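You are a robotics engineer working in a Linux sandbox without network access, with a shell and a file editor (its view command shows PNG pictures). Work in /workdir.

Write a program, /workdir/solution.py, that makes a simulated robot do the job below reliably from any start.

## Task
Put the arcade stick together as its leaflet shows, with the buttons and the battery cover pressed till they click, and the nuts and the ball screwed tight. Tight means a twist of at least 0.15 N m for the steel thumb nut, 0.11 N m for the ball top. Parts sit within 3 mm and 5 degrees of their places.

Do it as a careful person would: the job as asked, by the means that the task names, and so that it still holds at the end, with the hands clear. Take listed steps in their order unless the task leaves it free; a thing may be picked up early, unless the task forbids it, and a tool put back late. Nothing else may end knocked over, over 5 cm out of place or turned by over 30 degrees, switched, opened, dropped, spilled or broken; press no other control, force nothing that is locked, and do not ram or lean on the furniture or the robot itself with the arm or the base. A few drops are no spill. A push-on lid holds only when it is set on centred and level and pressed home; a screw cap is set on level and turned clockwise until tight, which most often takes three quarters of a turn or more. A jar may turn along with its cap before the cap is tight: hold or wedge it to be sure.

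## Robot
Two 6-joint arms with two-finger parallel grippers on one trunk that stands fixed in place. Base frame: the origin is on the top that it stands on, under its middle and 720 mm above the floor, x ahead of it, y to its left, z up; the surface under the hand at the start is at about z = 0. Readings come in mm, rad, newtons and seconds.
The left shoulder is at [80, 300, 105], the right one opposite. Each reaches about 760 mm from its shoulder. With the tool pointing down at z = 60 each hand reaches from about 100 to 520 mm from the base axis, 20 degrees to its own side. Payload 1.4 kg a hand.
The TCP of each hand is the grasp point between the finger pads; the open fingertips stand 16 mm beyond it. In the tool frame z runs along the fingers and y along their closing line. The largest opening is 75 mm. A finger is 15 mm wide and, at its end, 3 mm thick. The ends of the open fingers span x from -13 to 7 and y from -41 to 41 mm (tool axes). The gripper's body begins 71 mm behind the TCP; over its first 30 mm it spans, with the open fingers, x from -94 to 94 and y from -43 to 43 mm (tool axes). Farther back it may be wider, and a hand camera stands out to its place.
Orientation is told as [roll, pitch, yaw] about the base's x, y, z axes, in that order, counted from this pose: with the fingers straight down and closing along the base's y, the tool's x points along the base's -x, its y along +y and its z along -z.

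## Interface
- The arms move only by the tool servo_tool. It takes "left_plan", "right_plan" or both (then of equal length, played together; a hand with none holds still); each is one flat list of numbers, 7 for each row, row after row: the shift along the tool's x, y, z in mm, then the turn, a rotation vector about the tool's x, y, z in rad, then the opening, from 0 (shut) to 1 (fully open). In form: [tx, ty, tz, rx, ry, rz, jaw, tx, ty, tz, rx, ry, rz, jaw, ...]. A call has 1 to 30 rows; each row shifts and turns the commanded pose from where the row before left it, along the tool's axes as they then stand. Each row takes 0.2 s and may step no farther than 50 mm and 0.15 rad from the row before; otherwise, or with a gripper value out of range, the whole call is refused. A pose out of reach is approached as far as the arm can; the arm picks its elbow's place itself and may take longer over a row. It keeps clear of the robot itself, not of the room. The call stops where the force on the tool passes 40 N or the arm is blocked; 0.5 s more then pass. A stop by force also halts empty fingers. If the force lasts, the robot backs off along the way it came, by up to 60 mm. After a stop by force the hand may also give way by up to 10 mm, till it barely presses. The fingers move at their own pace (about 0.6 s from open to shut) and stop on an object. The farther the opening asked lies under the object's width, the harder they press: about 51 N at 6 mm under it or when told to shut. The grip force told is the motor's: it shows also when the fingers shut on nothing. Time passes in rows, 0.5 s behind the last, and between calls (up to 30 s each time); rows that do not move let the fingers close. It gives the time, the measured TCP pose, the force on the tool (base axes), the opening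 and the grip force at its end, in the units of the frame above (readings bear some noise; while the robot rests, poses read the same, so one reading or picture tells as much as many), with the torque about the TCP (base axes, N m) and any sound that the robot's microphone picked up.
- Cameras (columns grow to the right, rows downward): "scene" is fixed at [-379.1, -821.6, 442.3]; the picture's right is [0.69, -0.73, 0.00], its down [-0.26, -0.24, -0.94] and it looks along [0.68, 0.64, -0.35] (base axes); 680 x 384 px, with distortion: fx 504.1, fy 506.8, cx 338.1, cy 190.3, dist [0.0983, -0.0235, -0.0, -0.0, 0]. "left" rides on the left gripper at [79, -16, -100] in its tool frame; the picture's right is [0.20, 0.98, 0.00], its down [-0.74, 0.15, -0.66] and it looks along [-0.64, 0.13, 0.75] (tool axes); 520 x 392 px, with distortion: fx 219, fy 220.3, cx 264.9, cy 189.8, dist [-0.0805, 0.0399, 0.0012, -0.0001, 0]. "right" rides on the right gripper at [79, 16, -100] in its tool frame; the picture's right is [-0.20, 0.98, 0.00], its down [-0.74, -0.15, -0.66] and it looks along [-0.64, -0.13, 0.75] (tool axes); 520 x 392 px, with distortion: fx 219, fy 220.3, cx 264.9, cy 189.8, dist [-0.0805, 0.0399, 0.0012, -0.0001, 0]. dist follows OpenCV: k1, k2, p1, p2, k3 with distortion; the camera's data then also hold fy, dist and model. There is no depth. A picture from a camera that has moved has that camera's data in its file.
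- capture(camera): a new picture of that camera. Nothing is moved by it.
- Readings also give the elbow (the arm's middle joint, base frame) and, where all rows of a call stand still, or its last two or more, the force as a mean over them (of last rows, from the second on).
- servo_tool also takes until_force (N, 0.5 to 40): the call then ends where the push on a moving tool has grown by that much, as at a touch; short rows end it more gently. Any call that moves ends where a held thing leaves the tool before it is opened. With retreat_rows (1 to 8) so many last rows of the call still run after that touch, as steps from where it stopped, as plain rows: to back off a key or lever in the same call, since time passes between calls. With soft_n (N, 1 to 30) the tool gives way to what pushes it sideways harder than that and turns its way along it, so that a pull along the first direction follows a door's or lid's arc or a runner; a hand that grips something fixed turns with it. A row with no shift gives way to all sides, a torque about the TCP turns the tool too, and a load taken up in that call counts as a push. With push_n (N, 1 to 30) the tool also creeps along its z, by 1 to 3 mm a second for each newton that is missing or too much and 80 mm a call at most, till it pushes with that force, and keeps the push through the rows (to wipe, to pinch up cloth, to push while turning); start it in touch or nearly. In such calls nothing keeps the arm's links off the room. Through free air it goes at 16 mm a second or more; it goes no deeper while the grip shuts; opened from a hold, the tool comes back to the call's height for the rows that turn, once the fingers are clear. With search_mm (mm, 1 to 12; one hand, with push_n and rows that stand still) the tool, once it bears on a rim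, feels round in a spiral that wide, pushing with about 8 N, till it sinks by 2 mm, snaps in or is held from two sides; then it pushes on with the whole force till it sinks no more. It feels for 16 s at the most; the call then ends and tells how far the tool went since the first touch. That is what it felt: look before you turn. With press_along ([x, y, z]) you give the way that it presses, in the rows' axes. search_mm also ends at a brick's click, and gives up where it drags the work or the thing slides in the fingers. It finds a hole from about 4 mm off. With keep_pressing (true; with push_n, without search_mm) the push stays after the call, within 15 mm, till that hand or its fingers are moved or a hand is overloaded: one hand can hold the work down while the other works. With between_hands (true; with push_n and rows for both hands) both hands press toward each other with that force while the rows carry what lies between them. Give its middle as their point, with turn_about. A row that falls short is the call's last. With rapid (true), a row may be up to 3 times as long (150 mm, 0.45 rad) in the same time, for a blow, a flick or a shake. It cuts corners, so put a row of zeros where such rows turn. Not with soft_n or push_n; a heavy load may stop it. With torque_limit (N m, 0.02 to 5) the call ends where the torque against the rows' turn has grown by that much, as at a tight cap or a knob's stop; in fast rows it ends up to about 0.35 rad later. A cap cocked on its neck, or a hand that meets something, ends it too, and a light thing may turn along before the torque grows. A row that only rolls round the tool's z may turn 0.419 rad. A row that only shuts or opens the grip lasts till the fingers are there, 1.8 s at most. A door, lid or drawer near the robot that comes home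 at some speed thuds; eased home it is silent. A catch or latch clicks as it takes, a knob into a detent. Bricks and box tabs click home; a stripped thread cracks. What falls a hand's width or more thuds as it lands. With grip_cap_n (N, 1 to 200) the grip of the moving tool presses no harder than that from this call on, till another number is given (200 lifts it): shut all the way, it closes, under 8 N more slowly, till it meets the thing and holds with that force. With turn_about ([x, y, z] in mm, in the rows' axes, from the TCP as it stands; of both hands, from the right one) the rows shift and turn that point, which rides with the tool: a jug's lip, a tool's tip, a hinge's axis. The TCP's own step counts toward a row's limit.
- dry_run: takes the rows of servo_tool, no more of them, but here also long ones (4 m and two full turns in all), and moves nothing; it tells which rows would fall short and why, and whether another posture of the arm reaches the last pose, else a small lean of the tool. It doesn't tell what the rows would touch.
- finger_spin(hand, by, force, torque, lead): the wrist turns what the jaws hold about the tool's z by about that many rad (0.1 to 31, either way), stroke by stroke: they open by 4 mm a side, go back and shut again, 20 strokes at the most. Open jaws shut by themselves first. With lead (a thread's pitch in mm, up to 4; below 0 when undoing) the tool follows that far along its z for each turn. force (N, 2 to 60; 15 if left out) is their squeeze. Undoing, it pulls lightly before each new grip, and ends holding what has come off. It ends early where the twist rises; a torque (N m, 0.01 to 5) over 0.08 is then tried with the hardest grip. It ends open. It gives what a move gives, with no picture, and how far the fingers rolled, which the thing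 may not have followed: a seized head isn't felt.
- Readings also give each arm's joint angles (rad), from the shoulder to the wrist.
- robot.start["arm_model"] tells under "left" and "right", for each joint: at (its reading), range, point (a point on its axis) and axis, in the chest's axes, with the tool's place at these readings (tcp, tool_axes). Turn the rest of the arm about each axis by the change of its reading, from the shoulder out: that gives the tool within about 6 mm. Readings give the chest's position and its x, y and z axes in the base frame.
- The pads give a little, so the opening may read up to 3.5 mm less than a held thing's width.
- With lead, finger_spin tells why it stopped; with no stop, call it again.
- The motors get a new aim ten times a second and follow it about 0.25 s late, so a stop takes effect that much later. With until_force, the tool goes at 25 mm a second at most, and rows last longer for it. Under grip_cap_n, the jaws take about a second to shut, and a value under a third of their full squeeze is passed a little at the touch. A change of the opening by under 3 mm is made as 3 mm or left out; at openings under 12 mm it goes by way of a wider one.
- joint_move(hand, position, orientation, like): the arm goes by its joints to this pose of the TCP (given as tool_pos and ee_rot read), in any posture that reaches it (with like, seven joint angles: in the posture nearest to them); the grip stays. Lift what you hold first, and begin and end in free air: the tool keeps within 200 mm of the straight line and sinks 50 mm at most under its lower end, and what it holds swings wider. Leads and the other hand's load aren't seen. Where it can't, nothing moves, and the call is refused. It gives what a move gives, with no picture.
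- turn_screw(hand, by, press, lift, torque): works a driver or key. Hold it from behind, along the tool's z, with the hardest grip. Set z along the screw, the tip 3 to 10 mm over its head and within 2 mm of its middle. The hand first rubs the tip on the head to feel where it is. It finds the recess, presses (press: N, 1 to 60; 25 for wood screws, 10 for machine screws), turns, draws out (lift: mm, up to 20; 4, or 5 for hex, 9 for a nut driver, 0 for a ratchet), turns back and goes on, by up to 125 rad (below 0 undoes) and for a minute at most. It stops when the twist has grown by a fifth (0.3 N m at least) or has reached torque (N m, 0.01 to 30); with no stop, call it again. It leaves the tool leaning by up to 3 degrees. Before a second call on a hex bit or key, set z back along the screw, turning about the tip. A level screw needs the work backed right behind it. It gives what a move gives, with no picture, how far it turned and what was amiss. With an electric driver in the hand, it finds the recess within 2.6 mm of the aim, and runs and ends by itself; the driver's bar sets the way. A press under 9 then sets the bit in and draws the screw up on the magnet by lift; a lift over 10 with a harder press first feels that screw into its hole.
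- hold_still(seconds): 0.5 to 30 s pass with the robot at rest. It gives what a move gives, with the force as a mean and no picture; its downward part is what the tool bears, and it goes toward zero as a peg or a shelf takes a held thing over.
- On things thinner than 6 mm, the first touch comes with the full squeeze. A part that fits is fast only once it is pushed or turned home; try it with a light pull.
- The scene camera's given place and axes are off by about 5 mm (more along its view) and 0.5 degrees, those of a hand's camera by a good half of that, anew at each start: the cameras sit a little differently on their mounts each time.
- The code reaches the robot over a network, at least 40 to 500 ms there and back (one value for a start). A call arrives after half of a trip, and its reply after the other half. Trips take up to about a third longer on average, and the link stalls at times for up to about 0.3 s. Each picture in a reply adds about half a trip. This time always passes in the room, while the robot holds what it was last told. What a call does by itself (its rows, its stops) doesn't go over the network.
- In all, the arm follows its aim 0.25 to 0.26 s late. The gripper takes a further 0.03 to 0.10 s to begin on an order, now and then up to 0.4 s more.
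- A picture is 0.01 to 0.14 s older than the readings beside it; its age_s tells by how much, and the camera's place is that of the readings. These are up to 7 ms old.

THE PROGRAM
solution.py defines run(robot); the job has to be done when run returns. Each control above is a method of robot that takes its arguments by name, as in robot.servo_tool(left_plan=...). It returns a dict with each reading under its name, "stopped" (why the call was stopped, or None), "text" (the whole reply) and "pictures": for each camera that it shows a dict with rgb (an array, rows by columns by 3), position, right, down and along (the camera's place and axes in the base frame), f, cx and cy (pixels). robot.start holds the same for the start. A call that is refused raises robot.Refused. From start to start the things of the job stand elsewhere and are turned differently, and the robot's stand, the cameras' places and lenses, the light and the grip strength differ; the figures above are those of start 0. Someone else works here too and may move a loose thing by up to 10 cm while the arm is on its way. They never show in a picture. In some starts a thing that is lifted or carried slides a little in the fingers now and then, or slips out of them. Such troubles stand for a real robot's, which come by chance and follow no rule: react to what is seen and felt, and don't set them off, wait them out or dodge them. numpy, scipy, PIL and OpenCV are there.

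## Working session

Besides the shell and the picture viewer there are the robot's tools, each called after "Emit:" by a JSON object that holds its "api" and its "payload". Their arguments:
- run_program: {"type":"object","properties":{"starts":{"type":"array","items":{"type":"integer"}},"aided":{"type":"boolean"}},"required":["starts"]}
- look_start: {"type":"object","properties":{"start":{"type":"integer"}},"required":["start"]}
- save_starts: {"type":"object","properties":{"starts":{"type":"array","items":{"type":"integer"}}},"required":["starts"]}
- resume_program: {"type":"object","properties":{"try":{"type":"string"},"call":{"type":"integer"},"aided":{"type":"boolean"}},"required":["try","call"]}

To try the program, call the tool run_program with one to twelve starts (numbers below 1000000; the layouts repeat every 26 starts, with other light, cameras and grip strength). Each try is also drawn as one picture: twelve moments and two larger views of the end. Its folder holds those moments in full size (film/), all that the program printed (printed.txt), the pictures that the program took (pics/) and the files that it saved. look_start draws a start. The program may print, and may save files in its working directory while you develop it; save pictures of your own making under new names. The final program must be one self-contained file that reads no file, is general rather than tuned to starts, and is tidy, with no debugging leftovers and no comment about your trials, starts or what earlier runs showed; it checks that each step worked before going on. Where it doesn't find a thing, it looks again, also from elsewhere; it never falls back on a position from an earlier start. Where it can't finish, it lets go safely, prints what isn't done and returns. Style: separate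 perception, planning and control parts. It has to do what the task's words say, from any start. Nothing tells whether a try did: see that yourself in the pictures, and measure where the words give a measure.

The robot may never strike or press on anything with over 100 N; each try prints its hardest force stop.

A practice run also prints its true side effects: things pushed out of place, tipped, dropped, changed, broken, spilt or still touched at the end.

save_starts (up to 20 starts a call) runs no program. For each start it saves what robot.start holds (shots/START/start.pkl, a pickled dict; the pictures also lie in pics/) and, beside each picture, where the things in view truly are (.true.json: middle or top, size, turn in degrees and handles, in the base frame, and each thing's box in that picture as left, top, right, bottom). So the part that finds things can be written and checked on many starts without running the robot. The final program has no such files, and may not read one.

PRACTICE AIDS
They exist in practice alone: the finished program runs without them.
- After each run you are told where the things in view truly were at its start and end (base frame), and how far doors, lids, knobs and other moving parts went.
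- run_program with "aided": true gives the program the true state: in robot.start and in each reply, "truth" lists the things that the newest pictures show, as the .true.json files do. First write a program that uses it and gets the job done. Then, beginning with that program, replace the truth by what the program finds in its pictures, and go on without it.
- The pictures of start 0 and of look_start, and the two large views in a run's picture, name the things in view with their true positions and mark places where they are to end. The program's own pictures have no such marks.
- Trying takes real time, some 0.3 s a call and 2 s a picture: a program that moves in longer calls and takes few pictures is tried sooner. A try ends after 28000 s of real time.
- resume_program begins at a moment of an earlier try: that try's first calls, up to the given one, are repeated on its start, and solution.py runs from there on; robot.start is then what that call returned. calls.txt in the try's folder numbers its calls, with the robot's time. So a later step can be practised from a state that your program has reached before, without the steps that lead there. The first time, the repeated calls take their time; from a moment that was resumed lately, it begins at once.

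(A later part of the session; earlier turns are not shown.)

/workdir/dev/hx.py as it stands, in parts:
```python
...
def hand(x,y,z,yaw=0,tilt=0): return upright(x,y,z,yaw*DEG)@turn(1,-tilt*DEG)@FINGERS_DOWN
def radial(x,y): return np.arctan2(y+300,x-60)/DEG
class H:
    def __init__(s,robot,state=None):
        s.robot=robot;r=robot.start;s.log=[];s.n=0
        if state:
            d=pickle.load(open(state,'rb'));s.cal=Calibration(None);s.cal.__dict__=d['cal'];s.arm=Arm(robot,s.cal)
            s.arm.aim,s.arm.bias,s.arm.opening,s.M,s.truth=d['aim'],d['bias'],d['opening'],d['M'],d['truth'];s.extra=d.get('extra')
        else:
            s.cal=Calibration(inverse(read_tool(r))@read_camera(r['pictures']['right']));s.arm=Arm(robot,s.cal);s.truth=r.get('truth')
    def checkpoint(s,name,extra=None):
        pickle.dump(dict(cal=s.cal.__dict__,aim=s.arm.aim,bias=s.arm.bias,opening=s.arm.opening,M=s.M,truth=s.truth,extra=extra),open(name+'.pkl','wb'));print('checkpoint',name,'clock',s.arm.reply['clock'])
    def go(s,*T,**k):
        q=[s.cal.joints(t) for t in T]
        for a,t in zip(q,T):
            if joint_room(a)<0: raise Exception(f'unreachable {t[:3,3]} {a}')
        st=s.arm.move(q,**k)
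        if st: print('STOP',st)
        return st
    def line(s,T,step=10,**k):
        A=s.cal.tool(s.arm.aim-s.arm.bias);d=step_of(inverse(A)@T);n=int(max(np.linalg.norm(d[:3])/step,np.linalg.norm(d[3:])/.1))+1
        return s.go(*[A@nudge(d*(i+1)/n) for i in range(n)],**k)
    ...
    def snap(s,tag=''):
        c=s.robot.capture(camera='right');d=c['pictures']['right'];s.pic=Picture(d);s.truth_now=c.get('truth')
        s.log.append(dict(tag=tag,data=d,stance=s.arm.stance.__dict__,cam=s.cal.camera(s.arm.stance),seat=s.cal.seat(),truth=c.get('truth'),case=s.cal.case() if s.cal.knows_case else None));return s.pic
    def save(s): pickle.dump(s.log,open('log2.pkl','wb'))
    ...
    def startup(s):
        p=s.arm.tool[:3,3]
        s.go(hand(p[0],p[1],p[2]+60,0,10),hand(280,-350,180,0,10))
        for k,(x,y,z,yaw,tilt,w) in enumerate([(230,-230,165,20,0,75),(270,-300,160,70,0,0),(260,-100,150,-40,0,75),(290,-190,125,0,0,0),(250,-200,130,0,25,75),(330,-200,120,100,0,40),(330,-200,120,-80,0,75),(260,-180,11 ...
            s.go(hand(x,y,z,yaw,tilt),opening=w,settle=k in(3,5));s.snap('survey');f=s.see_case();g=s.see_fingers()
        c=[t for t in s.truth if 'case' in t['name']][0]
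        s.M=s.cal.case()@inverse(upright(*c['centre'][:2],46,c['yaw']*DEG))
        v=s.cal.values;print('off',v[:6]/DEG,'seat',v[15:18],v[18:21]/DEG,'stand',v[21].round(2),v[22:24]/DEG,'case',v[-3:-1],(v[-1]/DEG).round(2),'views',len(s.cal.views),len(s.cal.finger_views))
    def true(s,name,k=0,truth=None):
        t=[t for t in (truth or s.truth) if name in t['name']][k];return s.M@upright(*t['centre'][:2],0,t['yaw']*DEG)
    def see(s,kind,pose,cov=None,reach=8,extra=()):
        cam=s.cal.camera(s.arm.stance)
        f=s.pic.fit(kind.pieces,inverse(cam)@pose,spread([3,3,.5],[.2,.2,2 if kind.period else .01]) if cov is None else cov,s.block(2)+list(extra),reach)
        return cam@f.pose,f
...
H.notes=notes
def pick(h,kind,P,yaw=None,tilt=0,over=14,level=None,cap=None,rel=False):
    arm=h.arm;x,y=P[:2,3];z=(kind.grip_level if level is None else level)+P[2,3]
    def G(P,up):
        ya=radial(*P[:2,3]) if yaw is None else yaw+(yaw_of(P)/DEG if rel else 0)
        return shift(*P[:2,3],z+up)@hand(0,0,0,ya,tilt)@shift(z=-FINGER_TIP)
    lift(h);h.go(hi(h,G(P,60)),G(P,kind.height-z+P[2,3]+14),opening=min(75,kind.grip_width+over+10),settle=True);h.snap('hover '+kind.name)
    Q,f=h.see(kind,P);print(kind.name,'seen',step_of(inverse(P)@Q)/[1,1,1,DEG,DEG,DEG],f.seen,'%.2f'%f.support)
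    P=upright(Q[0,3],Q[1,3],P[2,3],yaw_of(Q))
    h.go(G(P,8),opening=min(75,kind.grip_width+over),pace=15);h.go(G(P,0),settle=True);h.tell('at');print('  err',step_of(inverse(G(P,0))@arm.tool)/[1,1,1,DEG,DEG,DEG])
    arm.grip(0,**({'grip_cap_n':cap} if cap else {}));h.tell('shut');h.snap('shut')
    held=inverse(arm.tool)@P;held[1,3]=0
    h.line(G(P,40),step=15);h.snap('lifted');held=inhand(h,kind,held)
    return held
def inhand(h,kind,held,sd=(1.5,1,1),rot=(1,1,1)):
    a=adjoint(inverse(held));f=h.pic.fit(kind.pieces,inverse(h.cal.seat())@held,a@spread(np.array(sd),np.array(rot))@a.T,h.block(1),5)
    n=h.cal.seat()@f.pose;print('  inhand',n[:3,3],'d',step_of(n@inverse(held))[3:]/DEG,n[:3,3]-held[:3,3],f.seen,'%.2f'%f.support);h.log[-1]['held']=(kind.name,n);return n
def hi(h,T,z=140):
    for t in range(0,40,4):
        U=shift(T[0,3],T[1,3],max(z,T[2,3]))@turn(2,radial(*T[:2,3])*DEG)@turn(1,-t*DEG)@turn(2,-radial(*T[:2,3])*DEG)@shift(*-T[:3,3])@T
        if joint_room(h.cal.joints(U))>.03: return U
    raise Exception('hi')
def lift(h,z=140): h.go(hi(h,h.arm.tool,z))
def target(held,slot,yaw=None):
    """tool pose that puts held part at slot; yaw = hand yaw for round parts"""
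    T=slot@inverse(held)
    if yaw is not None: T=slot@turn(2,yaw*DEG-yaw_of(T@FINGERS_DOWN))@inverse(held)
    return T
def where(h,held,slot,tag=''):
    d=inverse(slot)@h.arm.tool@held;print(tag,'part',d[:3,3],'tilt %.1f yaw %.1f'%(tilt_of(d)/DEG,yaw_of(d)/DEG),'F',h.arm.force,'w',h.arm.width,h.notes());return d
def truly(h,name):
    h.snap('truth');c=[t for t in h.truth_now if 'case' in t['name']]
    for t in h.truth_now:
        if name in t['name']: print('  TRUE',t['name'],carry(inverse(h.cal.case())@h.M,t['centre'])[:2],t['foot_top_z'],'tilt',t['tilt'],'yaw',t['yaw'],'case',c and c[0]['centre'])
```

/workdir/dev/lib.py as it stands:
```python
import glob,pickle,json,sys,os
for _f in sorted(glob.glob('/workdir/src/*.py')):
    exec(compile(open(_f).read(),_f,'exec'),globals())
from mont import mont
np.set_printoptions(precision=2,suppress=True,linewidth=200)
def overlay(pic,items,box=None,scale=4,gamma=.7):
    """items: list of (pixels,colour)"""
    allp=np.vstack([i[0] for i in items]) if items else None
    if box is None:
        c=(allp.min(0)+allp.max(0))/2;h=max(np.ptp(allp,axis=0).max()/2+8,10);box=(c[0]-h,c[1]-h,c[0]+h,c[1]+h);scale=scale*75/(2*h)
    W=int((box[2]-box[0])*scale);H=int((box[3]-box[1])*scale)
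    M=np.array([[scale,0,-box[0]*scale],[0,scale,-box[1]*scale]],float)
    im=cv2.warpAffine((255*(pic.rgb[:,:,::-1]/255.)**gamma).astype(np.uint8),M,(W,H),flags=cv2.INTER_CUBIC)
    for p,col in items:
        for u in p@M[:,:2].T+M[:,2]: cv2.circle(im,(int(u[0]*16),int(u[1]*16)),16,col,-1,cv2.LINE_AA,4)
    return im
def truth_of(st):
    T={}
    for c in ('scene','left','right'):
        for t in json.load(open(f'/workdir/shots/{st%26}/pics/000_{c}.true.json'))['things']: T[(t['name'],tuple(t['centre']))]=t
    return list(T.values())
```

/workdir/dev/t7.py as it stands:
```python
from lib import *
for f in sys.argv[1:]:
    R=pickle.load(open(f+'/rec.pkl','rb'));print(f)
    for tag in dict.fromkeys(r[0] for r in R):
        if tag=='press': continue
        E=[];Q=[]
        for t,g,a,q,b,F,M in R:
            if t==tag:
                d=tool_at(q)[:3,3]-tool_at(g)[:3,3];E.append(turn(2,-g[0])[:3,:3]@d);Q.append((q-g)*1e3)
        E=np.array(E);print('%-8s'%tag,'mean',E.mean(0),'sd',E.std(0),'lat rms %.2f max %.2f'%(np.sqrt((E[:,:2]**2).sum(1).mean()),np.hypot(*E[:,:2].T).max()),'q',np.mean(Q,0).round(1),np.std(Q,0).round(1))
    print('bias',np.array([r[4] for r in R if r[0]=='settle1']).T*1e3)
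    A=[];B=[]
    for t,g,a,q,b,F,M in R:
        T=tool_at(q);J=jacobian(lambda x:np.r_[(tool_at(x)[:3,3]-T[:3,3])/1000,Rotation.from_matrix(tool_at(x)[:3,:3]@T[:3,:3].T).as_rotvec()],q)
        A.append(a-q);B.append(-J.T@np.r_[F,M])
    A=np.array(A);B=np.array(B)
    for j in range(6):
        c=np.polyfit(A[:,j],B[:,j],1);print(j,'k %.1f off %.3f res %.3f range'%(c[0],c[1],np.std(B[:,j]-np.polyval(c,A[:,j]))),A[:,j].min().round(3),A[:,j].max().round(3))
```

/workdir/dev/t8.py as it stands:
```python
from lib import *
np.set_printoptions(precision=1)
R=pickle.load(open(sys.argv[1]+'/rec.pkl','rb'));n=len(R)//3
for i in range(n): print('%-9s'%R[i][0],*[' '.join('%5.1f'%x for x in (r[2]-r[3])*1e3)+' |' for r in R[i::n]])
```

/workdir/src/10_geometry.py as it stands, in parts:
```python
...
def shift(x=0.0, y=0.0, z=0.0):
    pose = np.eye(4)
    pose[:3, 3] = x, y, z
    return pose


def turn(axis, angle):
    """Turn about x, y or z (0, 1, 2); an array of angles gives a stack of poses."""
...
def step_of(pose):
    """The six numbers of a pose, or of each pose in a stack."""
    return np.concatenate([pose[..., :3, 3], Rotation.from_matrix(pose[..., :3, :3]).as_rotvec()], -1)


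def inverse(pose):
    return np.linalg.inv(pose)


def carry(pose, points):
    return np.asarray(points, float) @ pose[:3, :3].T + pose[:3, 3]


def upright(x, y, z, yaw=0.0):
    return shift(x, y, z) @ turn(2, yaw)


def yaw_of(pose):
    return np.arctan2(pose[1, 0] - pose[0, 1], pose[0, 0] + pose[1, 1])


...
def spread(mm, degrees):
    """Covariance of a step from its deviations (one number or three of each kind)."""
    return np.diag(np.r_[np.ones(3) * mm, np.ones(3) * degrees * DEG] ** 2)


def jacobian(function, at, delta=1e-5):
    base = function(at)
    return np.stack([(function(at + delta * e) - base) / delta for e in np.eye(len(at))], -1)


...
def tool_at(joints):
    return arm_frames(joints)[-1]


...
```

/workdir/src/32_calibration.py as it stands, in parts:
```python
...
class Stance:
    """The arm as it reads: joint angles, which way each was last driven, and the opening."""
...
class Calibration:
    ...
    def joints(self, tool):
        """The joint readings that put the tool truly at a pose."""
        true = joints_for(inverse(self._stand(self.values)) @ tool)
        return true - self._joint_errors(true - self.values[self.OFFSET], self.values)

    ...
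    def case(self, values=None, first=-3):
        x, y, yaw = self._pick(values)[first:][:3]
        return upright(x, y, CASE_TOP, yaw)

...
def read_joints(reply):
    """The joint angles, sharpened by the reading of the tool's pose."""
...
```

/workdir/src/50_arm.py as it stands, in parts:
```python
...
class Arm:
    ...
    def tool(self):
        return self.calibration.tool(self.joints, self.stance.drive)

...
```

```bash
cd /workdir/dev && python3 t8.py $(ls -d /workdir/runs/* | tail -1)
```

```text
fast       11.9   8.5  12.1 -15.4   9.2  17.2 |  15.7  16.1   7.6 -12.7  10.8  18.0 |  22.2  16.9  15.8 -27.4   6.9  20.1 |
fast       -0.3  11.4   4.6  -4.8   5.5   0.1 |  16.6  26.2   1.6  -7.2   8.8  15.1 |  22.7  14.8  16.5 -20.2   6.8  23.4 |
fast        1.4  13.4  12.2 -14.9   6.2   3.4 |   1.4  25.9   5.2 -12.3  10.0   3.0 |  21.6  15.2  23.1 -27.6   6.9  23.3 |
fast        6.7  18.3   3.5  -6.4   9.3   8.7 |  10.3  21.3  11.7 -13.7  10.9  11.9 |  19.3  22.2   9.4 -23.5   7.6  19.6 |
fastwait    6.8  18.4   3.1  -6.5  10.3   8.7 |  10.0  21.4  11.4 -13.7  11.1  11.8 |  19.6  21.0   9.0 -23.7   9.0  19.3 |
mid         1.9   3.1  11.5  -6.8   8.8   5.3 |   9.6  10.1   7.0 -10.5  10.9  15.0 |  19.6  17.2   8.8 -16.9  10.8  19.8 |
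mid         6.4  11.4   7.6  -9.3  10.6  14.0 |  11.8   7.0  13.2 -12.8  12.4  15.2 |  17.9  18.6   3.1 -13.8   8.4  19.5 |
mid         6.9  11.1   5.5  -7.7  12.4  10.7 |  11.1  10.2  11.7 -10.4   9.4  12.8 |  21.4  16.0  10.1 -16.2  13.0  23.2 |
mid         3.5  10.2   9.1  -7.9   7.8   3.5 |   8.1  10.5  12.0 -12.9   7.4   4.8 |  16.3   7.5  16.8 -18.2   9.0  17.6 |
midwait     3.3  10.2   8.9  -7.8   7.9   3.4 |   7.9   9.6  12.3 -12.7   8.9   4.7 |  15.8   7.5  16.6 -18.2   8.9  18.4 |
slow        5.1  10.1   8.7 -11.8  10.3  10.8 |  10.8  15.0   4.4  -9.1  10.8  12.6 |  16.6  12.9  12.7 -17.0  10.8  13.9 |
slow        3.8   6.0   7.1  -7.8  11.2   3.6 |   9.8  12.2   8.3 -13.2   8.5  10.1 |  13.9  19.1  10.4 -17.4  11.6  16.9 |
slow        6.2   6.4   8.9  -9.4  14.0  11.4 |  10.8  12.8  12.3 -13.9   9.4  10.2 |  23.1  10.8  16.5 -18.6  15.5  23.6 |
slow        6.3  10.3   7.5  -8.5  10.6  12.0 |  11.9  12.7  10.6 -14.2  10.8  10.3 |  22.2  10.8  17.9 -18.7  14.2  23.1 |
slowwait    6.4  10.0   7.4  -8.9  11.4  12.0 |  11.2  12.6   9.9 -14.0  11.1   9.9 |  22.1  10.6  15.6 -18.7  13.9  22.6 |
creep       8.4  12.3   5.1  -8.1  13.7  14.0 |  12.4  13.6   5.8  -9.0  13.2  10.5 |  19.9   7.5  17.7 -20.5  11.4  16.5 |
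creep       4.9  12.5   6.3  -9.5   8.3   3.7 |  15.1  12.5   8.1 -11.6  11.5  13.8 |  20.6   9.0  18.1 -20.3  12.5  17.8 |
creep       5.5  14.0   3.9  -6.9  10.3   5.0 |  15.3  13.5   9.3 -12.1  13.4  14.9 |  20.2   9.6  16.7 -17.9  10.9  17.6 |
creep       6.0   5.2   5.8  -6.3  11.9   6.2 |  14.9  13.0   9.6 -13.8  12.1  16.2 |  20.8  10.3  18.9 -20.0  13.4  18.8 |
creep       8.7   7.3   6.4  -6.4  14.7   9.6 |  15.5  13.4  11.5 -14.2  14.1  17.5 |  21.1  12.4  17.6 -19.6  15.2  21.0 |
creep       8.2   7.7   8.4  -8.0   9.7   9.8 |  14.2  11.8  11.7 -15.6  11.5  10.7 |  19.5  11.8  19.4 -21.9  13.5  23.2 |
creep      10.2   9.7  10.4 -10.0  11.7  11.8 |  16.1  13.7   9.5 -14.8  14.0  12.7 |  21.5   9.9  21.6 -24.5  13.1  19.8 |
creep      10.3  10.0   5.0  -5.2  13.2  12.3 |  14.8  10.8  12.1 -17.1  12.7  14.1 |  21.8   8.0  18.6 -22.4  15.0  20.4 |
step8       9.0   9.0   7.0  -6.1  15.3   9.8 |  12.1  13.6  11.2 -12.0   9.1  15.7 |  19.5  11.2  17.3 -18.6  11.4  21.2 |
step8       6.9   7.2  10.7  -8.9  11.4  11.6 |  13.7  12.1  12.8 -15.1   8.5  16.9 |  22.0  12.9  15.8 -18.6  12.8  22.5 |
step8       3.8   8.6   9.9 -11.9   8.7   2.0 |  14.8   9.0  15.6 -17.7   8.9  12.9 |  18.7  14.4  13.7 -17.3   6.5  14.7 |
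step8       9.5   9.6   6.0  -6.5  11.8   7.7 |  16.7  16.3   9.4 -17.0  15.2  17.8 |  22.0  16.6  12.2 -16.3  10.7  20.8 |
step8      10.8  12.9   7.9  -9.1  12.9  10.8 |  13.4  19.8   4.1 -14.2   9.3  11.4 |  16.3  12.7  16.5 -20.3   6.3  18.3 |
step8       6.8  11.0   9.5 -11.3   9.3   9.6 |  13.9  19.3   3.1 -10.1  12.6  16.1 |  23.4  12.6  17.0 -21.2  11.9  19.3 |
pulse      -2.2  -4.9   1.3  -5.8  -0.4  -2.0 |   7.3   9.8 -12.7  -0.3   4.3   7.6 |  14.0   6.5   5.2 -18.4   4.2   9.5 |
pulse      -1.3  -3.3  -0.5   1.8  -0.1  -2.2 |   3.2   6.7 -10.9  -0.6  -3.4   2.8 |  11.0   7.4   6.9 -16.5  -2.0   7.8 |
pulse      -0.2  -3.9  -3.7   3.5  -3.0  -5.4 |   4.9   7.5  -8.2  -1.6  -2.8   2.5 |  11.1   6.8   1.3 -11.5  -2.9   4.3 |
pulse       3.5  -2.5  -2.4   1.4  -1.0   0.1 |   5.5   3.8  -8.0   1.1  -4.7  -0.3 |  12.1  10.0  -2.5  -9.8  -1.6   6.8 |
pulse       4.5  -1.9  -3.2   2.2  -4.0  -1.1 |   3.1   5.7 -10.0  -5.8  -4.2  -5.0 |  11.2  11.2  -2.5  -8.8  -1.3   4.2 |
pulse       6.4  -0.1  -1.9   2.7  -2.5   0.9 |   4.5   5.7  -7.7  -3.8  -5.0   0.0 |   7.1   9.8  -0.0 -10.2  -2.7  -0.3 |
```

```bash
cd /workdir && sed -n 4,6p runs/014_start3/calls.txt | cut -c1-500; cat > solution.py <<'E'
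import sys
sys.path.insert(0,'/workdir/dev')
from hx import *
def run(robot):
    h=H(robot);arm=h.arm;rec=[]
    p=arm.tool[:3,3]
    h.go(hand(p[0],p[1],p[2]+60,0,10),hand(280,-300,180,0,10),hand(300,-300,110,0,0),opening=0)
    def s(rows,tag):
        r=robot.servo_tool(right_plan=[float(x) for row in rows for x in list(row)+[0]*(7-len(row))])
        print('%-8s'%tag,np.array(r['right_tool_pos']),np.array(r['right_ee_rot'])*1e3,r['clock'])
    for i in range(8): s([[0,-10,0],[0,0,0],[0,0,0],[0,10,0]],'int')
    for i in range(8): s([[0,-10.4,0],[0,0,0],[0,0,0],[0,5.2,0],[0,5.2,0]],'frac')
    for i in range(3): s([[0,.4,0]]*30,'small')
    for i in range(3): s([[0,-.04,0]]*30,'tiny')
    for i in range(3): s([[0,0,0,0,0,.0004]]*30,'rot')
    for i in range(4): s([[0,0,0]]*30,'still')
    for i in range(6): s([[0,-30,0],[0,30,0]]*15,'many')
    for i in range(6): s([[0,-30,0,.1,0,0],[0,0,0,-.1,0,0],[0,30,0]]*10,'manyrot')
E
```

```text
4 6.7 s servo_tool
5 8.1 s servo_tool
6 9.6 s servo_tool
```

Emit:
{"api": "run_program", "payload": {"starts": [3], "aided": true}}

```text
start 3: the program ran to its end; ended at 194 s after 42 calls; force stops 0; side effects: none; picture: runs/015_start3/film.png
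truly, at the start (base frame, mm): arcade stick case middle [272.0, -206.0, 32.0], turned -99.0 degrees; joystick unit middle [440.0, -150.0, 38.0], turned 1.0 degrees; shaft sleeve middle [224.0, -13.0, 17.0], turned -78.0 degrees; dust washer middle [107.0, -83.0, 6.0], turned -61.0 degrees; battery pack middle [132.0, -405.0, 17.0], turned -74.0 degrees; battery cover middle [213.0, -453.0, 7.0], turned -104.0 degrees; white arcade button middle [288.0, -505.0, 14.0], turned -122.0 degrees; white arcade button middle [443.0, -414.0, 14.0], turned -52.0 degrees; red arcade button middle [288.0, -392.0, 14.0], turned -95.0 degrees; yellow arcade button middle [360.0, -451.0, 14.0], turned -94.0 degrees; green arcade button middle [359.0, -388.0, 14.0], turned -89.0 degrees; blue arcade button middle [297.0, -447.0, 14.0], turned -105.0 degrees; orange arcade button middle [427.0, -332.0, 14.0], turned -104.0 degrees; purple arcade button middle [450.0, -476.0, 14.0], turned -81.0 degrees; steel thumb nut middle [231.0, 62.0, 5.0], turned -112.0 degrees; steel thumb nut middle [289.0, 62.0, 5.0], turned -74.0 degrees
truly, at the end (base frame, mm): arcade stick case middle [272.0, -206.0, 32.0], turned -99.0 degrees; joystick unit middle [440.0, -150.0, 38.0], turned 1.0 degrees; shaft sleeve middle [224.0, -13.0, 17.0], turned -78.0 degrees; dust washer middle [107.0, -83.0, 6.0], turned -61.0 degrees; battery pack middle [132.0, -405.0, 17.0], turned -74.0 degrees; battery cover middle [213.0, -453.0, 7.0], turned -104.0 degrees; white arcade button middle [288.0, -505.0, 14.0], turned -122.0 degrees; white arcade button middle [443.0, -414.0, 14.0], turned -52.0 degrees; red arcade button middle [288.0, -392.0, 14.0], turned -95.0 degrees; yellow arcade button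 middle [360.0, -451.0, 14.0], turned -94.0 degrees; green arcade button middle [359.0, -388.0, 14.0], turned -89.0 degrees; blue arcade button middle [297.0, -447.0, 14.0], turned -105.0 degrees; orange arcade button middle [427.0, -332.0, 14.0], turned -104.0 degrees; purple arcade button middle [450.0, -476.0, 14.0], turned -81.0 degrees; steel thumb nut middle [231.0, 62.0, 5.0], turned -112.0 degrees; steel thumb nut middle [289.0, 62.0, 5.0], turned -74.0 degrees
int      [ 300.2 -300.6  114.8] [  9. -17.   0.] 4.5
int      [ 300.1 -300.7  114.7] [  9. -16.   0.] 5.9
int      [ 300.  -299.3  114.5] [  9. -16.   0.] 7.3
int      [ 299.9 -299.3  114.5] [  9. -16.   0.] 8.8
int      [ 299.9 -299.8  114.4] [  9. -16.   0.] 10.2
int      [ 299.8 -299.   114.4] [  9. -16.   0.] 11.7
int      [ 299.8 -299.8  114.3] [  8. -14.   2.] 13.1
int      [ 300.  -300.2  113.9] [  8. -14.   0.] 14.5
frac     [ 300.2 -299.4  113.8] [  8. -14.   2.] 16.2
frac     [ 300.1 -299.6  113.9] [  8. -14.   2.] 17.8
frac     [ 300.1 -299.7  113.8] [  8. -14.   2.] 19.5
frac     [ 300.2 -299.3  113.8] [  8. -14.   2.] 21.1
frac     [ 300.  -300.1  113.5] [  8. -12.   2.] 22.7
frac     [ 299.9 -299.   113.7] [  8. -12.   2.] 24.4
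frac     [ 299.8 -299.   113.7] [  8. -12.   2.] 26.0
frac     [ 299.8 -299.1  113.6] [  8. -12.   2.] 27.7
small    [ 299.6 -287.6  113.4] [  8. -12.   2.] 34.3
small    [ 299.2 -275.3  113.5] [ 10. -11.   2.] 40.9
small    [ 298.2 -263.7  112.3] [10. -5.  2.] 47.6
tiny     [ 298.4 -263.5  112.4] [11. -7.  4.] 54.2
tiny     [ 298.7 -263.4  112.5] [ 9. -7.  4.] 60.9
tiny     [ 299.  -263.3  112.5] [ 9. -7.  4.] 67.5
rot      [ 298.9 -262.4  112.4] [ 9. -7. -3.] 74.2
rot      [ 299.9 -262.7  112.6] [  7. -11. -12.] 80.8
rot      [ 299.8 -263.7  112.7] [  7. -10. -21.] 87.4
still    [ 299.8 -263.6  112.6] [  7. -10. -21.] 94.1
still    [ 299.8 -263.5  112.5] [  7. -10. -21.] 100.7
still    [ 299.8 -263.5  112.5] [  7. -10. -21.] 107.3
still    [ 299.8 -263.5  112.5] [  5. -11. -21.] 114.0
many     [ 301.3 -265.   113.8] [  5. -17. -28.] 120.6
many     [ 299.  -264.   112.3] [  3. -10. -28.] 127.3
many     [ 296.  -263.2  110.6] [  3.  -4. -30.] 133.9
many     [ 298.8 -262.7  111.9] [  4. -11. -28.] 140.6
many     [ 298.1 -265.1  110.8] [  3.  -5. -28.] 147.2
many     [ 299.  -266.5  112.1] [  4. -10. -30.] 153.8
manyrot  [ 297.6 -265.2  111.8] [ -9.  -5. -30.] 160.5
manyrot  [ 298.2 -265.1  110.6] [ -7.  -2. -28.] 167.1
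manyrot  [ 298.9 -266.5  110.6] [-10.  -8. -30.] 173.8
manyrot  [ 298.5 -268.6  112. ] [-12.  -5. -28.] 180.4
manyrot  [ 298.3 -267.7  112.4] [ -7.  -5. -35.] 187.1
manyrot  [ 298.5 -266.8  112. ] [ -9.  -7. -30.] 193.8
```

```bash
cd /workdir
cat > src/50_arm.py <<'E'

# ========================================================================= control

class Arm:
    """Moves the right arm by its joints, and makes up for their friction and softness."""
    DEAD_BAND = np.array([5, 10, 7, 8, 8, 6]) * 1e-3
    STIFFNESS = np.array([80, 80, 80, 10, 10, 10]) * 1e3
    FULL_OPENING = 75.0

    def __init__(self, robot, calibration):
        self.robot, self.calibration = robot, calibration
        self._take(robot.start)
        self.aim, self.opening = self.joints.copy(), self.width
        self.bias = np.zeros(6)

    def _take(self, reply):
        self.reply = reply
        self.joints, self.width = read_joints(reply), reply["right_width"]
        self.force = np.array(reply["right_contact_force"], float)

    @property
    def stance(self):
        return Stance(self.joints, np.clip((self.aim - self.bias - self.joints) / self.DEAD_BAND, -1, 1), self.width)

    @property
    def tool(self):
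        return self.calibration.tool(self.joints, self.stance.drive)

    def send(self, aims, opening=None, **options):
        """Plays one row for each aim; tells why it was stopped, if it was."""
        self.opening = self.opening if opening is None else float(np.clip(opening, 0, self.FULL_OPENING))
        for first in range(0, len(aims), 30):
            part = np.array(aims[first:first + 30])
            poses = tool_at(np.vstack([self.aim, part]))
            rows = np.c_[step_of(inverse(poses[:-1]) @ poses[1:]), np.full(len(part), self.opening / self.FULL_OPENING)]
            self._take(self.robot.servo_tool(right_plan=rows.round(6).ravel().tolist(), **options))
            self.aim = part[-1]
            if self.reply["stopped"]:
                self.aim, self.bias = self.joints.copy(), np.zeros(6)
                return self.reply["stopped"]
        return None

    @staticmethod
    def _between(start, end, pace):
        """Rows along a straight line of the joints, no more than the pace apart."""
        poses = tool_at(np.linspace(start, end, 9))
        steps = step_of(inverse(poses[:-1]) @ poses[1:])
        size = 8 * max(np.linalg.norm(steps[:, :3], axis=1).max() / pace,
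                       np.linalg.norm(steps[:, 3:], axis=1).max() / 0.14)
        return list(np.linspace(start, end, int(size) + 2)[1:])

    def _wind_up(self, joints, push):
        """How far the aim must lie beyond the joints for the tool to push down with a force."""
        return -push * jacobian(lambda q: tool_at(q)[2, 3], joints) / self.STIFFNESS

    def move(self, waypoints, opening=None, pace=40.0, push=0.0, touching=False, **options):
        """Goes through joint readings, and at the last of them pushes down with a force."""
        wanted, aims = self.joints, [self.aim]
        for goal in waypoints:
            start, way = wanted, np.clip((goal - wanted) / 0.003, -1, 1)
            for wanted in self._between(start, goal, pace):
                aims += self._between(aims[-1], wanted + self.bias + way * self.DEAD_BAND, 45.0)
        if push:
            aims += self._between(aims[-1], aims[-1] + self._wind_up(wanted, push), 8.0)
        before = self.joints
        stopped = self.send(aims[1:], opening, **options)
        if not (stopped or touching or push):
            lag, moved = self.aim - self.joints, (self.joints - before) * way > 0.003
            self.bias += 0.5 * moved * (lag - way * self.DEAD_BAND - self.bias)
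            self.bias = np.clip(self.bias, lag - 1.15 * self.DEAD_BAND, lag + 1.15 * self.DEAD_BAND)
        return stopped

    def grip(self, opening, **options):
        return self.send([self.aim], opening, **options)
E
cat > solution.py <<'E'
import sys
sys.path.insert(0,'/workdir/dev')
from hx import *
def run(robot):
    h=H(robot);arm=h.arm;rec=[]
    p=arm.tool[:3,3]
    h.go(hand(p[0],p[1],p[2]+60,0,10),hand(280,-350,180,0,10),opening=0)
    c=[t for t in h.truth if 'case' in t['name']][0];C=upright(*c['centre'][:2],46,c['yaw']*DEG)
    def log(tag,goal): rec.append((tag,goal,arm.aim.copy(),arm.joints.copy(),arm.bias.copy(),arm.force.copy(),np.array(arm.reply['right_wrist_torque'])))
    rng=np.random.default_rng(2)
    for k in range(12):
        P=np.array([290,-220,100])+rng.uniform(-50,50,3)*[1,2,0];yaw=radial(*P[:2])+rng.uniform(-40,40)
        Q=lambda dz:h.cal.joints(hand(P[0],P[1],P[2]+dz,yaw))
        arm.move([Q(50),Q(20)]);log('hover',Q(20))
        for z in (14,9,4,0,-4): arm.move([Q(z)],pace=3);log('z%d'%z,Q(z))
        arm.move([Q(2)],pace=3);log('up',Q(2))
        arm.move([Q(-4)],pace=3);log('down',Q(-4))
    p=carry(C,[-40,-10,0]);yaw=radial(*p[:2])
    for dy in (0,80):
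        h.go(hand(p[0],p[1],110,yaw+dy),hand(p[0],p[1],75,yaw+dy));h.go(hand(p[0],p[1],68,yaw+dy),pace=3)
        h.go(hand(p[0],p[1],56,yaw+dy),pace=3,push=3);q=arm.joints
        for f in (3,10,20,28):
            arm.move([q],push=f);log('press',None);print(f,arm.force,arm.reply['right_wrist_torque'],step_of(tool_at(arm.joints))[:3]-tool_at(q)[:3,3],(arm.joints-q)*1e3)
        h.go(hand(p[0],p[1],80,yaw+dy),pace=10)
    pickle.dump(rec,open('rec.pkl','wb'))
E
sed -i "s/    print('bias'.*//" dev/t7.py; sed -i 's/,settle=k in(3,5))/)/' dev/hx.py
```

```text
(no output)
```

Emit:
{"api": "run_program", "payload": {"starts": [3], "aided": true}}

```text
start 3: the program ran to its end; ended at 141 s after 113 calls; force stops 0; side effects: none; picture: runs/016_start3/film.png
truly, at the start (base frame, mm): arcade stick case middle [272.0, -206.0, 32.0], turned -99.0 degrees; joystick unit middle [440.0, -150.0, 38.0], turned 1.0 degrees; shaft sleeve middle [224.0, -13.0, 17.0], turned -78.0 degrees; dust washer middle [107.0, -83.0, 6.0], turned -61.0 degrees; battery pack middle [132.0, -405.0, 17.0], turned -74.0 degrees; battery cover middle [213.0, -453.0, 7.0], turned -104.0 degrees; white arcade button middle [288.0, -505.0, 14.0], turned -122.0 degrees; white arcade button middle [443.0, -414.0, 14.0], turned -52.0 degrees; red arcade button middle [288.0, -392.0, 14.0], turned -95.0 degrees; yellow arcade button middle [360.0, -451.0, 14.0], turned -94.0 degrees; green arcade button middle [359.0, -388.0, 14.0], turned -89.0 degrees; blue arcade button middle [297.0, -447.0, 14.0], turned -105.0 degrees; orange arcade button middle [427.0, -332.0, 14.0], turned -104.0 degrees; purple arcade button middle [450.0, -476.0, 14.0], turned -81.0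 degrees; steel thumb nut middle [231.0, 62.0, 5.0], turned -112.0 degrees; steel thumb nut middle [289.0, 62.0, 5.0], turned -74.0 degrees
truly, at the end (base frame, mm): arcade stick case middle [272.0, -206.0, 32.0], turned -99.0 degrees; joystick unit middle [440.0, -150.0, 38.0], turned 1.0 degrees; shaft sleeve middle [224.0, -13.0, 17.0], turned -78.0 degrees; dust washer middle [107.0, -83.0, 6.0], turned -61.0 degrees; battery pack middle [132.0, -405.0, 17.0], turned -74.0 degrees; battery cover middle [213.0, -453.0, 7.0], turned -104.0 degrees; white arcade button middle [288.0, -505.0, 14.0], turned -122.0 degrees; white arcade button middle [443.0, -414.0, 14.0], turned -52.0 degrees; red arcade button middle [288.0, -392.0, 14.0], turned -95.0 degrees; yellow arcade button middle [360.0, -451.0, 14.0], turned -94.0 degrees; green arcade button middle [359.0, -388.0, 14.0], turned -89.0 degrees; blue arcade button middle [297.0, -447.0, 14.0], turned -105.0 degrees; orange arcade button middle [427.0, -332.0, 14.0], turned -104.0 degrees; purple arcade button middle [450.0, -476.0, 14.0], turned -81.0 degrees; steel thumb nut middle [231.0, 62.0, 5.0], turned -112.0 degrees; steel thumb nut middle [289.0, 62.0, 5.0], turned -74.0 degrees
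3 [1.2 1.2 3.8] [0.02, 0.01, 0.0] [ 0.02 -0.28  0.29] [-1.   -0.45 -0.64  1.46 -0.16 -0.46]
10 [ 2.2  0.7 13. ] [-0.01, 0.08, 0.01] [ 0.14 -0.12 -0.06] [-0.8   0.23 -0.02 -0.23 -0.25 -0.34]
20 [ 2.5  0.7 21. ] [-0.02, 0.09, -0.01] [ 0.03  0.23 -0.6 ] [ 2.05  1.27  1.08 -2.24  2.13  0.49]
28 [ 2.   0.4 25.7] [-0.01, 0.07, 0.04] [-0.9  -0.23 -1.48] [ 2.13  1.51  5.02 -2.99  1.78  1.62]
3 [0.5 1.6 6.2] [-0.02, 0.03, 0.0] [-0.33  0.33  0.36] [ 1.41 -1.61 -0.1   0.77 -0.74 -0.24]
10 [ 1.   1.1 13.2] [-0.04, 0.05, 0.06] [-0.76  0.92 -0.05] [ 4.03 -0.12  0.14 -0.24 -0.99  3.04]
20 [ 0.6  0.8 23.3] [-0.1, 0.02, 0.01] [-1.39  0.15 -1.23] [ 2.47  1.81  3.15 -0.33 -2.56  1.28]
28 [ 0.1  0.7 24.9] [-0.11, -0.05, -0.02] [-2.13 -1.03 -1.96] [ 0.89 -0.56  8.57 -1.54 -2.66  1.53]
```

```bash
cd /workdir/dev && python3 t7.py $(ls -d /workdir/runs/* | tail -1) | head -9
```

```text
/workdir/runs/016_start3
hover    mean [-0.56 -0.65  0.65] sd [1.22 1.23 1.18] lat rms 1.93 max 3.45 q [-1.6 -7.5  5.  -3.4  0.5 -2.5] [5.3 6.6 7.9 6.5 3.4 8.3]
z14      mean [-0.24 -0.21 -1.  ] sd [0.99 0.48 1.08] lat rms 1.15 max 2.43 q [-0.  -0.1  4.6 -3.8  1.  -0.5] [1.5 5.3 6.2 4.7 2.  3.1]
z9       mean [ 0.26 -0.18 -0.33] sd [0.79 0.38 1.05] lat rms 0.93 max 1.69 q [-0.7  1.9 -0.8 -0.1  0.1 -0.1] [1.7 3.1 5.  3.1 1.4 1.9]
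z4       mean [ 0.07  0.03 -0.25] sd [0.69 0.68 0.95] lat rms 0.97 max 1.84 q [ 0.5  1.2 -0.3 -0.   0.6  0.6] [2.4 1.9 4.5 3.8 1.  2.2]
z0       mean [ 0.03 -0.28  0.16] sd [0.51 0.33 0.89] lat rms 0.66 max 1.18 q [-0.7  0.6 -1.2  1.2  0.4 -0.1] [1.5 2.3 3.2 3.8 1.2 1.7]
z-4      mean [ 0.05 -0.08 -0.27] sd [0.72 0.64 0.72] lat rms 0.97 max 1.79 q [ 0.1 -0.4  1.4 -1.8  0.7  0.3] [2.7 1.2 3.2 2.3 1.2 2.2]
up       mean [-1.37 -0.33 -1.4 ] sd [0.86 0.36 1.35] lat rms 1.69 max 2.45 q [-1.   0.6  5.9 -0.6  0.4  0. ] [1.3 0.8 5.6 3.5 0.7 1.5]
down     mean [ 1.6  -0.19  1.27] sd [0.66 0.56 0.91] lat rms 1.83 max 3.01 q [-0.4  1.1 -6.9  0.9  0.6 -0.1] [2.4 2.7 3.1 2.9 1.2 1.3]
```

```bash
cd /workdir && python3 - <<'E'
s=open('src/50_arm.py').read()
s=s.replace("        self.bias = np.zeros(6)\n\n","        self.bias, self.dead_band = np.zeros(6), self.DEAD_BAND.copy()\n\n",1)
s=s.replace("/ self.DEAD_BAND, -1, 1)","/ self.dead_band, -1, 1)").replace("wanted + self.bias + way * self.DEAD_BAND","wanted + self.bias + way * self.dead_band")
s=s.replace("""            self.bias += 0.5 * moved * (lag - way * self.DEAD_BAND - self.bias)
            self.bias = np.clip(self.bias, lag - 1.15 * self.DEAD_BAND, lag + 1.15 * self.DEAD_BAND)
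""","""            surprise = moved * (lag - way * self.dead_band - self.bias)
            self.dead_band = np.clip(self.dead_band + 0.08 * surprise * way, 0.002, 0.04)
            self.bias = np.clip(self.bias + 0.45 * surprise, lag - 1.2 * self.dead_band, lag + 1.2 * self.dead_band)
""").replace("[5, 10, 7, 8, 8, 6]","[5, 10, 10, 9, 8, 6]")
open('src/50_arm.py','w').write(s)
s=open('dev/hx.py').read()
s=s.replace("s.arm.aim,s.arm.bias,s.arm.opening,s.M,s.truth=d['aim'],d['bias']","s.arm.dead_band=d['db'];s.arm.aim,s.arm.bias,s.arm.opening,s.M,s.truth=d['aim'],d['bias']").replace("dict(cal=s.cal.__dict__,","dict(db=s.arm.dead_band,cal=s.cal.__dict__,")
s=s.replace("A=s.cal.tool(s.arm.aim-s.arm.bias)","A=s.arm.tool")
a=s.index("def pick(");b=s.index("def inhand(")
s=s[:a]+'''def pick(h,kind,P,yaw=None,tilt=0,over=14,level=None,cap=None,rel=False,up=40):
    arm=h.arm;x,y=P[:2,3];z=(kind.grip_level if level is None else level)+P[2,3]
    def G(P,up):
        ya=radial(*P[:2,3]) if yaw is None else yaw+(yaw_of(P)/DEG if rel else 0)
        return shift(*P[:2,3],z+up)@hand(0,0,0,ya,tilt)@shift(z=-FINGER_TIP)
    top=kind.height-z+P[2,3]
    lift(h);h.go(hi(h,G(P,60)),G(P,top+12),opening=min(75,kind.grip_width+over+10));h.snap('hover '+kind.name)
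    Q,f=h.see(kind,P);print(kind.name,'seen',step_of(inverse(P)@Q)/[1,1,1,DEG,DEG,DEG],f.seen,'%.2f'%f.support)
    P=upright(Q[0,3],Q[1,3],P[2,3],yaw_of(Q))
    h.go(G(P,max(top+2,8)),opening=min(75,kind.grip_width+over),pace=8);h.line(G(P,4),pace=8);h.go(G(P,0),pace=3);print('  err',step_of(inverse(G(P,0))@arm.tool)/[1,1,1,DEG,DEG,DEG])
    arm.grip(0,**({'grip_cap_n':cap} if cap else {}));h.snap('shut')
    Q,f=h.see(kind,P,spread([2,2,.2],[.2,.2,2 if kind.period else .01]),4);held=inverse(arm.tool)@Q;print('  shut',arm.width,arm.reply['right_grasp_force'],held[:3,3],f.seen,'%.2f'%f.support)
    h.log[-1]['held']=(kind.name,held)
    h.line(shift(z=up)@arm.tool,step=15);h.snap('lifted');inhand(h,kind,held)
    return held
def insert(h,kind,held,slot,entry,yaw=None,off=(0,0),pushes=(5,12),steps=None):
    T=shift(*off,0)@target(held,slot,yaw);arm=h.arm
    lift(h);h.go(hi(h,T),shift(z=entry+18)@T)
    for z in (12,7): h.go(shift(z=entry+z)@T,pace=3)
    where(h,held,slot,'over');h.snap('over');inhand(h,kind,held)
    h.go(shift(z=entry+3)@T,pace=3);where(h,held,slot,'+3')
    for z in steps or np.linspace(entry-2,0,int(entry/5)+1):
        h.go(shift(z=z)@T,pace=3,touching=True);d=where(h,held,slot,'%.0f'%z)
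        if d[2,3]-z>4.5: print('blocked');break
    for f in pushes:
        arm.move([arm.joints],push=f);d=where(h,held,slot,'push%d'%f)
        if 'snap' in arm.reply['text']: break
    h.snap('pressed')
    return T
def release(h,kind,up=35):
    h.arm.move([h.arm.joints],touching=True);h.arm.grip(kind.grip_width+10);h.line(shift(z=up)@h.arm.tool);truly(h,kind.name.split()[0] if 'button' in kind.name else kind.name)
'''+s[b:]
open('dev/hx.py','w').write(s)
E
cat > solution.py <<'E'
import sys
sys.path.insert(0,'/workdir/dev')
from hx import *
def run(robot):
    h=H(robot);h.startup();arm=h.arm
    try:
        C=h.cal.case()
        held=pick(h,BATTERY,h.true('battery pack'),0,rel=True,level=22)
        insert(h,BATTERY,held,C@shift(*BAY,-20)@turn(2,np.pi),20);release(h,BATTERY)
        held=pick(h,COVER,h.true('battery cover'),0,rel=True)
        insert(h,COVER,held,C@shift(*BAY,0)@turn(2,np.pi),12,pushes=(5,10,15,20,26));release(h,COVER)
        held=pick(h,JOYSTICK,h.true('joystick'),-10,over=25,up=30)
        insert(h,JOYSTICK,held,C@shift(*WELL,-22)@turn(2,np.pi),22,pushes=(4,8));release(h,JOYSTICK,45)
        h.checkpoint('c1')
    finally: h.save()
E
```

```text
(no output)
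```

Emit:
{"api": "run_program", "payload": {"starts": [3], "aided": true}}

```text
start 3: the program crashed; ended at 101 s after 74 calls; force stops 0; side effects: none; picture: runs/017_start3/film.png
truly, at the start (base frame, mm): arcade stick case middle [272.0, -206.0, 32.0], turned -99.0 degrees; joystick unit middle [440.0, -150.0, 38.0], turned 1.0 degrees; shaft sleeve middle [224.0, -13.0, 17.0], turned -78.0 degrees; dust washer middle [107.0, -83.0, 6.0], turned -61.0 degrees; battery pack middle [132.0, -405.0, 17.0], turned -74.0 degrees; battery cover middle [213.0, -453.0, 7.0], turned -104.0 degrees; white arcade button middle [288.0, -505.0, 14.0], turned -122.0 degrees; white arcade button middle [443.0, -414.0, 14.0], turned -52.0 degrees; red arcade button middle [288.0, -392.0, 14.0], turned -95.0 degrees; yellow arcade button middle [360.0, -451.0, 14.0], turned -94.0 degrees; green arcade button middle [359.0, -388.0, 14.0], turned -89.0 degrees; blue arcade button middle [297.0, -447.0, 14.0], turned -105.0 degrees; orange arcade button middle [427.0, -332.0, 14.0], turned -104.0 degrees; purple arcade button middle [450.0, -476.0, 14.0], turned -81.0 degrees; steel thumb nut middle [231.0, 62.0, 5.0], turned -112.0 degrees; steel thumb nut middle [289.0, 62.0, 5.0], turned -74.0 degrees
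truly, at the end (base frame, mm): arcade stick case middle [272.0, -206.0, 32.0], turned -99.0 degrees; joystick unit middle [440.0, -150.0, 38.0], turned 1.0 degrees; shaft sleeve middle [224.0, -13.0, 17.0], turned -78.0 degrees; dust washer middle [107.0, -83.0, 6.0], turned -61.0 degrees; battery cover middle [332.0, -201.0, 53.0], turned 81.0 degrees; white arcade button middle [288.0, -505.0, 14.0], turned -122.0 degrees; white arcade button middle [443.0, -414.0, 14.0], turned -52.0 degrees; red arcade button middle [288.0, -392.0, 14.0], turned -95.0 degrees; yellow arcade button middle [360.0, -451.0, 14.0], turned -94.0 degrees; green arcade button middle [359.0, -388.0, 14.0], turned -89.0 degrees; blue arcade button middle [297.0, -447.0, 14.0], turned -105.0 degrees; orange arcade button middle [427.0, -332.0, 14.0], turned -104.0 degrees; purple arcade button middle [450.0, -476.0, 14.0], turned -81.0 degrees; steel thumb nut middle [231.0, 62.0, 5.0], turned -112.0 degrees; steel thumb nut middle [289.0, 62.0, 5.0], turned -74.0 degrees; ball top middle [416.0, 2.0, 16.0], turned -77.0 degrees
5] w 29.4 []
14 part [ 0.16 -0.45 16.06] tilt 0.4 yaw -0.2 F [ 0.4 -0.4 -0.4] w 29.4 []
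9 part [ 0.28 -0.85 10.83] tilt 0.7 yaw -0.2 F [-0.7 -0.1  0.1] w 29.4 []
4 part [ 0.71 -0.49  6.55] tilt 0.5 yaw -0.1 F [ 0.1  0.  -0.1] w 29.4 []
0 part [ 0.67 -0.28  2.88] tilt 0.6 yaw -0.0 F [0.4 0.4 0.7] w 29.4 []
push5 part [2.16 0.32 1.57] tilt 0.8 yaw 0.0 F [-0.1 -0.7 -1.1] w 29.4 []
push12 part [ 2.96  0.62 -3.18] tilt 0.7 yaw 0.0 F [ 0.1 -0.4  9. ] w 29.4 []
  TRUE battery pack [-14.32  58.48] [22.0, 55.0] tilt 0 yaw 81.0 case [272.0, -206.0, 32.0]
battery cover seen [-0.58  0.33  1.07 -0.04 -0.05  0.15] 113 0.74
  err [-1.29 -1.14 -0.33  0.22 -0.03  0.12]
  shut 37.8 58.7 [-0.39  0.09 15.41] 86 0.65
  inhand [-2.16 -0.06 15.09] d [-0.09  1.88  0.8 ] [-1.77 -0.15 -0.32] 88 0.92
over part [ 0.93  1.52 18.86] tilt 0.0 yaw -0.0 F [-2.2 -0.6 -0.7] w 37.8 []
  inhand [-0.23  0.11 13.42] d [0.2  2.54 0.54] [ 0.16  0.02 -1.98] 91 0.93
+3 part [ 0.75 -0.35 15.93] tilt 0.1 yaw 0.2 F [ 0.5 -0.1  0. ] w 37.8 []
10 part [-0.28  1.2   8.6 ] tilt 0.1 yaw -0.0 F [0.1 0.4 0. ] w 37.8 []
5 part [0.86 1.86 5.21] tilt 0.1 yaw 0.3 F [ 0.9 -1.   1.4] w 37.8 []
0 part [-0.23  0.37  1.2 ] tilt 0.4 yaw 0.2 F [0.2 0.8 0.4] w 37.8 []
push5 part [ 0.37  0.65 -0.69] tilt 0.4 yaw 0.2 F [-0.3 -1.3  5.5] w 37.8 []
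push10 part [ 0.97  0.97 -1.1 ] tilt 0.6 yaw 0.4 F [-1.1 -2.5  9.5] w 37.8 []
push15 part [-1.03 -0.11 -1.65] tilt 0.7 yaw 0.2 F [ 1.4 -0.3 15.3] w 37.8 []
push20 part [ 0.63  0.91 -2.58] tilt 0.6 yaw 0.7 F [ 0.7 -0.8 20. ] w 37.8 ['heard: snap']
  TRUE battery cover [-14.32  58.48] [46.0, 60.0] tilt 0 yaw 81.0 case [272.0, -206.0, 32.0]
Traceback (most recent call last):
  File "solution.py", line 12, in run
    held=pick(h,JOYSTICK,h.true('joystick'),-10,over=25,up=30)
  File "/workdir/dev/hx.py", line 82, in pick
    lift(h);h.go(hi(h,G(P,60)),G(P,top+12),opening=min(75,kind.grip_width+over+10));h.snap('hover '+kind.name)
            ~~~~^^^^^^^^^^^^^^^^^^^^^^^^^^^^^^^^^^^^^^^^^^^^^^^^^^^^^^^^^^^^^^^^^^^
  File "/workdir/dev/hx.py", line 20, in go
    if joint_room(a)<0: raise Exception(f'unreachable {t[:3,3]} {a}')
                        ^^^^^^^^^^^^^^^^^^^^^^^^^^^^^^^^^^^^^^^^^^^^^
Exception: unreachable [ 445.39 -144.51  101.3 ] [0.33 0.78 0.82 1.57 1.59 0.48]
```

```bash
cd /workdir
sed -i 's/lift(h);h.go(hi(h,G(P,60)),G(P,top+12),opening/lift(h);h.go(hi(h,G(P,60)),hi(h,G(P,top+12),0),opening/; s/h.go(G(P,max(top+2,8)),opening/h.go(hi(h,G(P,max(top+2,8)),0),opening/; s/h.line(shift(z=up)@arm.tool,step=15);h.snap(.lifted.)/h.go(hi(h,shift(z=up\/2)@arm.tool,0),hi(h,shift(z=up)@arm.tool,0));h.snap("lifted")/; s/lift(h);h.go(hi(h,T),shift(z=entry+18)@T)/lift(h,150);h.go(hi(h,T,150),shift(z=entry+18)@T)/' dev/hx.py
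cat > solution.py <<'E'
import sys
sys.path.insert(0,'/workdir/dev')
from hx import *
def run(robot):
    h=H(robot);h.startup();arm=h.arm
    try:
        C=h.cal.case()
        held=pick(h,JOYSTICK,h.true('joystick'),-10,over=25,up=30)
        insert(h,JOYSTICK,held,C@shift(*WELL,-22)@turn(2,np.pi),22,pushes=(4,8));release(h,JOYSTICK,45)
        h.checkpoint('c1')
        held=pick(h,NUT,h.true('nut',0),up=20)
        slot=C@shift(*STUDS[1],6)
        insert(h,NUT,held,slot,13,yaw=30,pushes=(4,),steps=(11,9))
        h.checkpoint('c2',held)
    finally: h.save()
E
```

```text
(no output)
```

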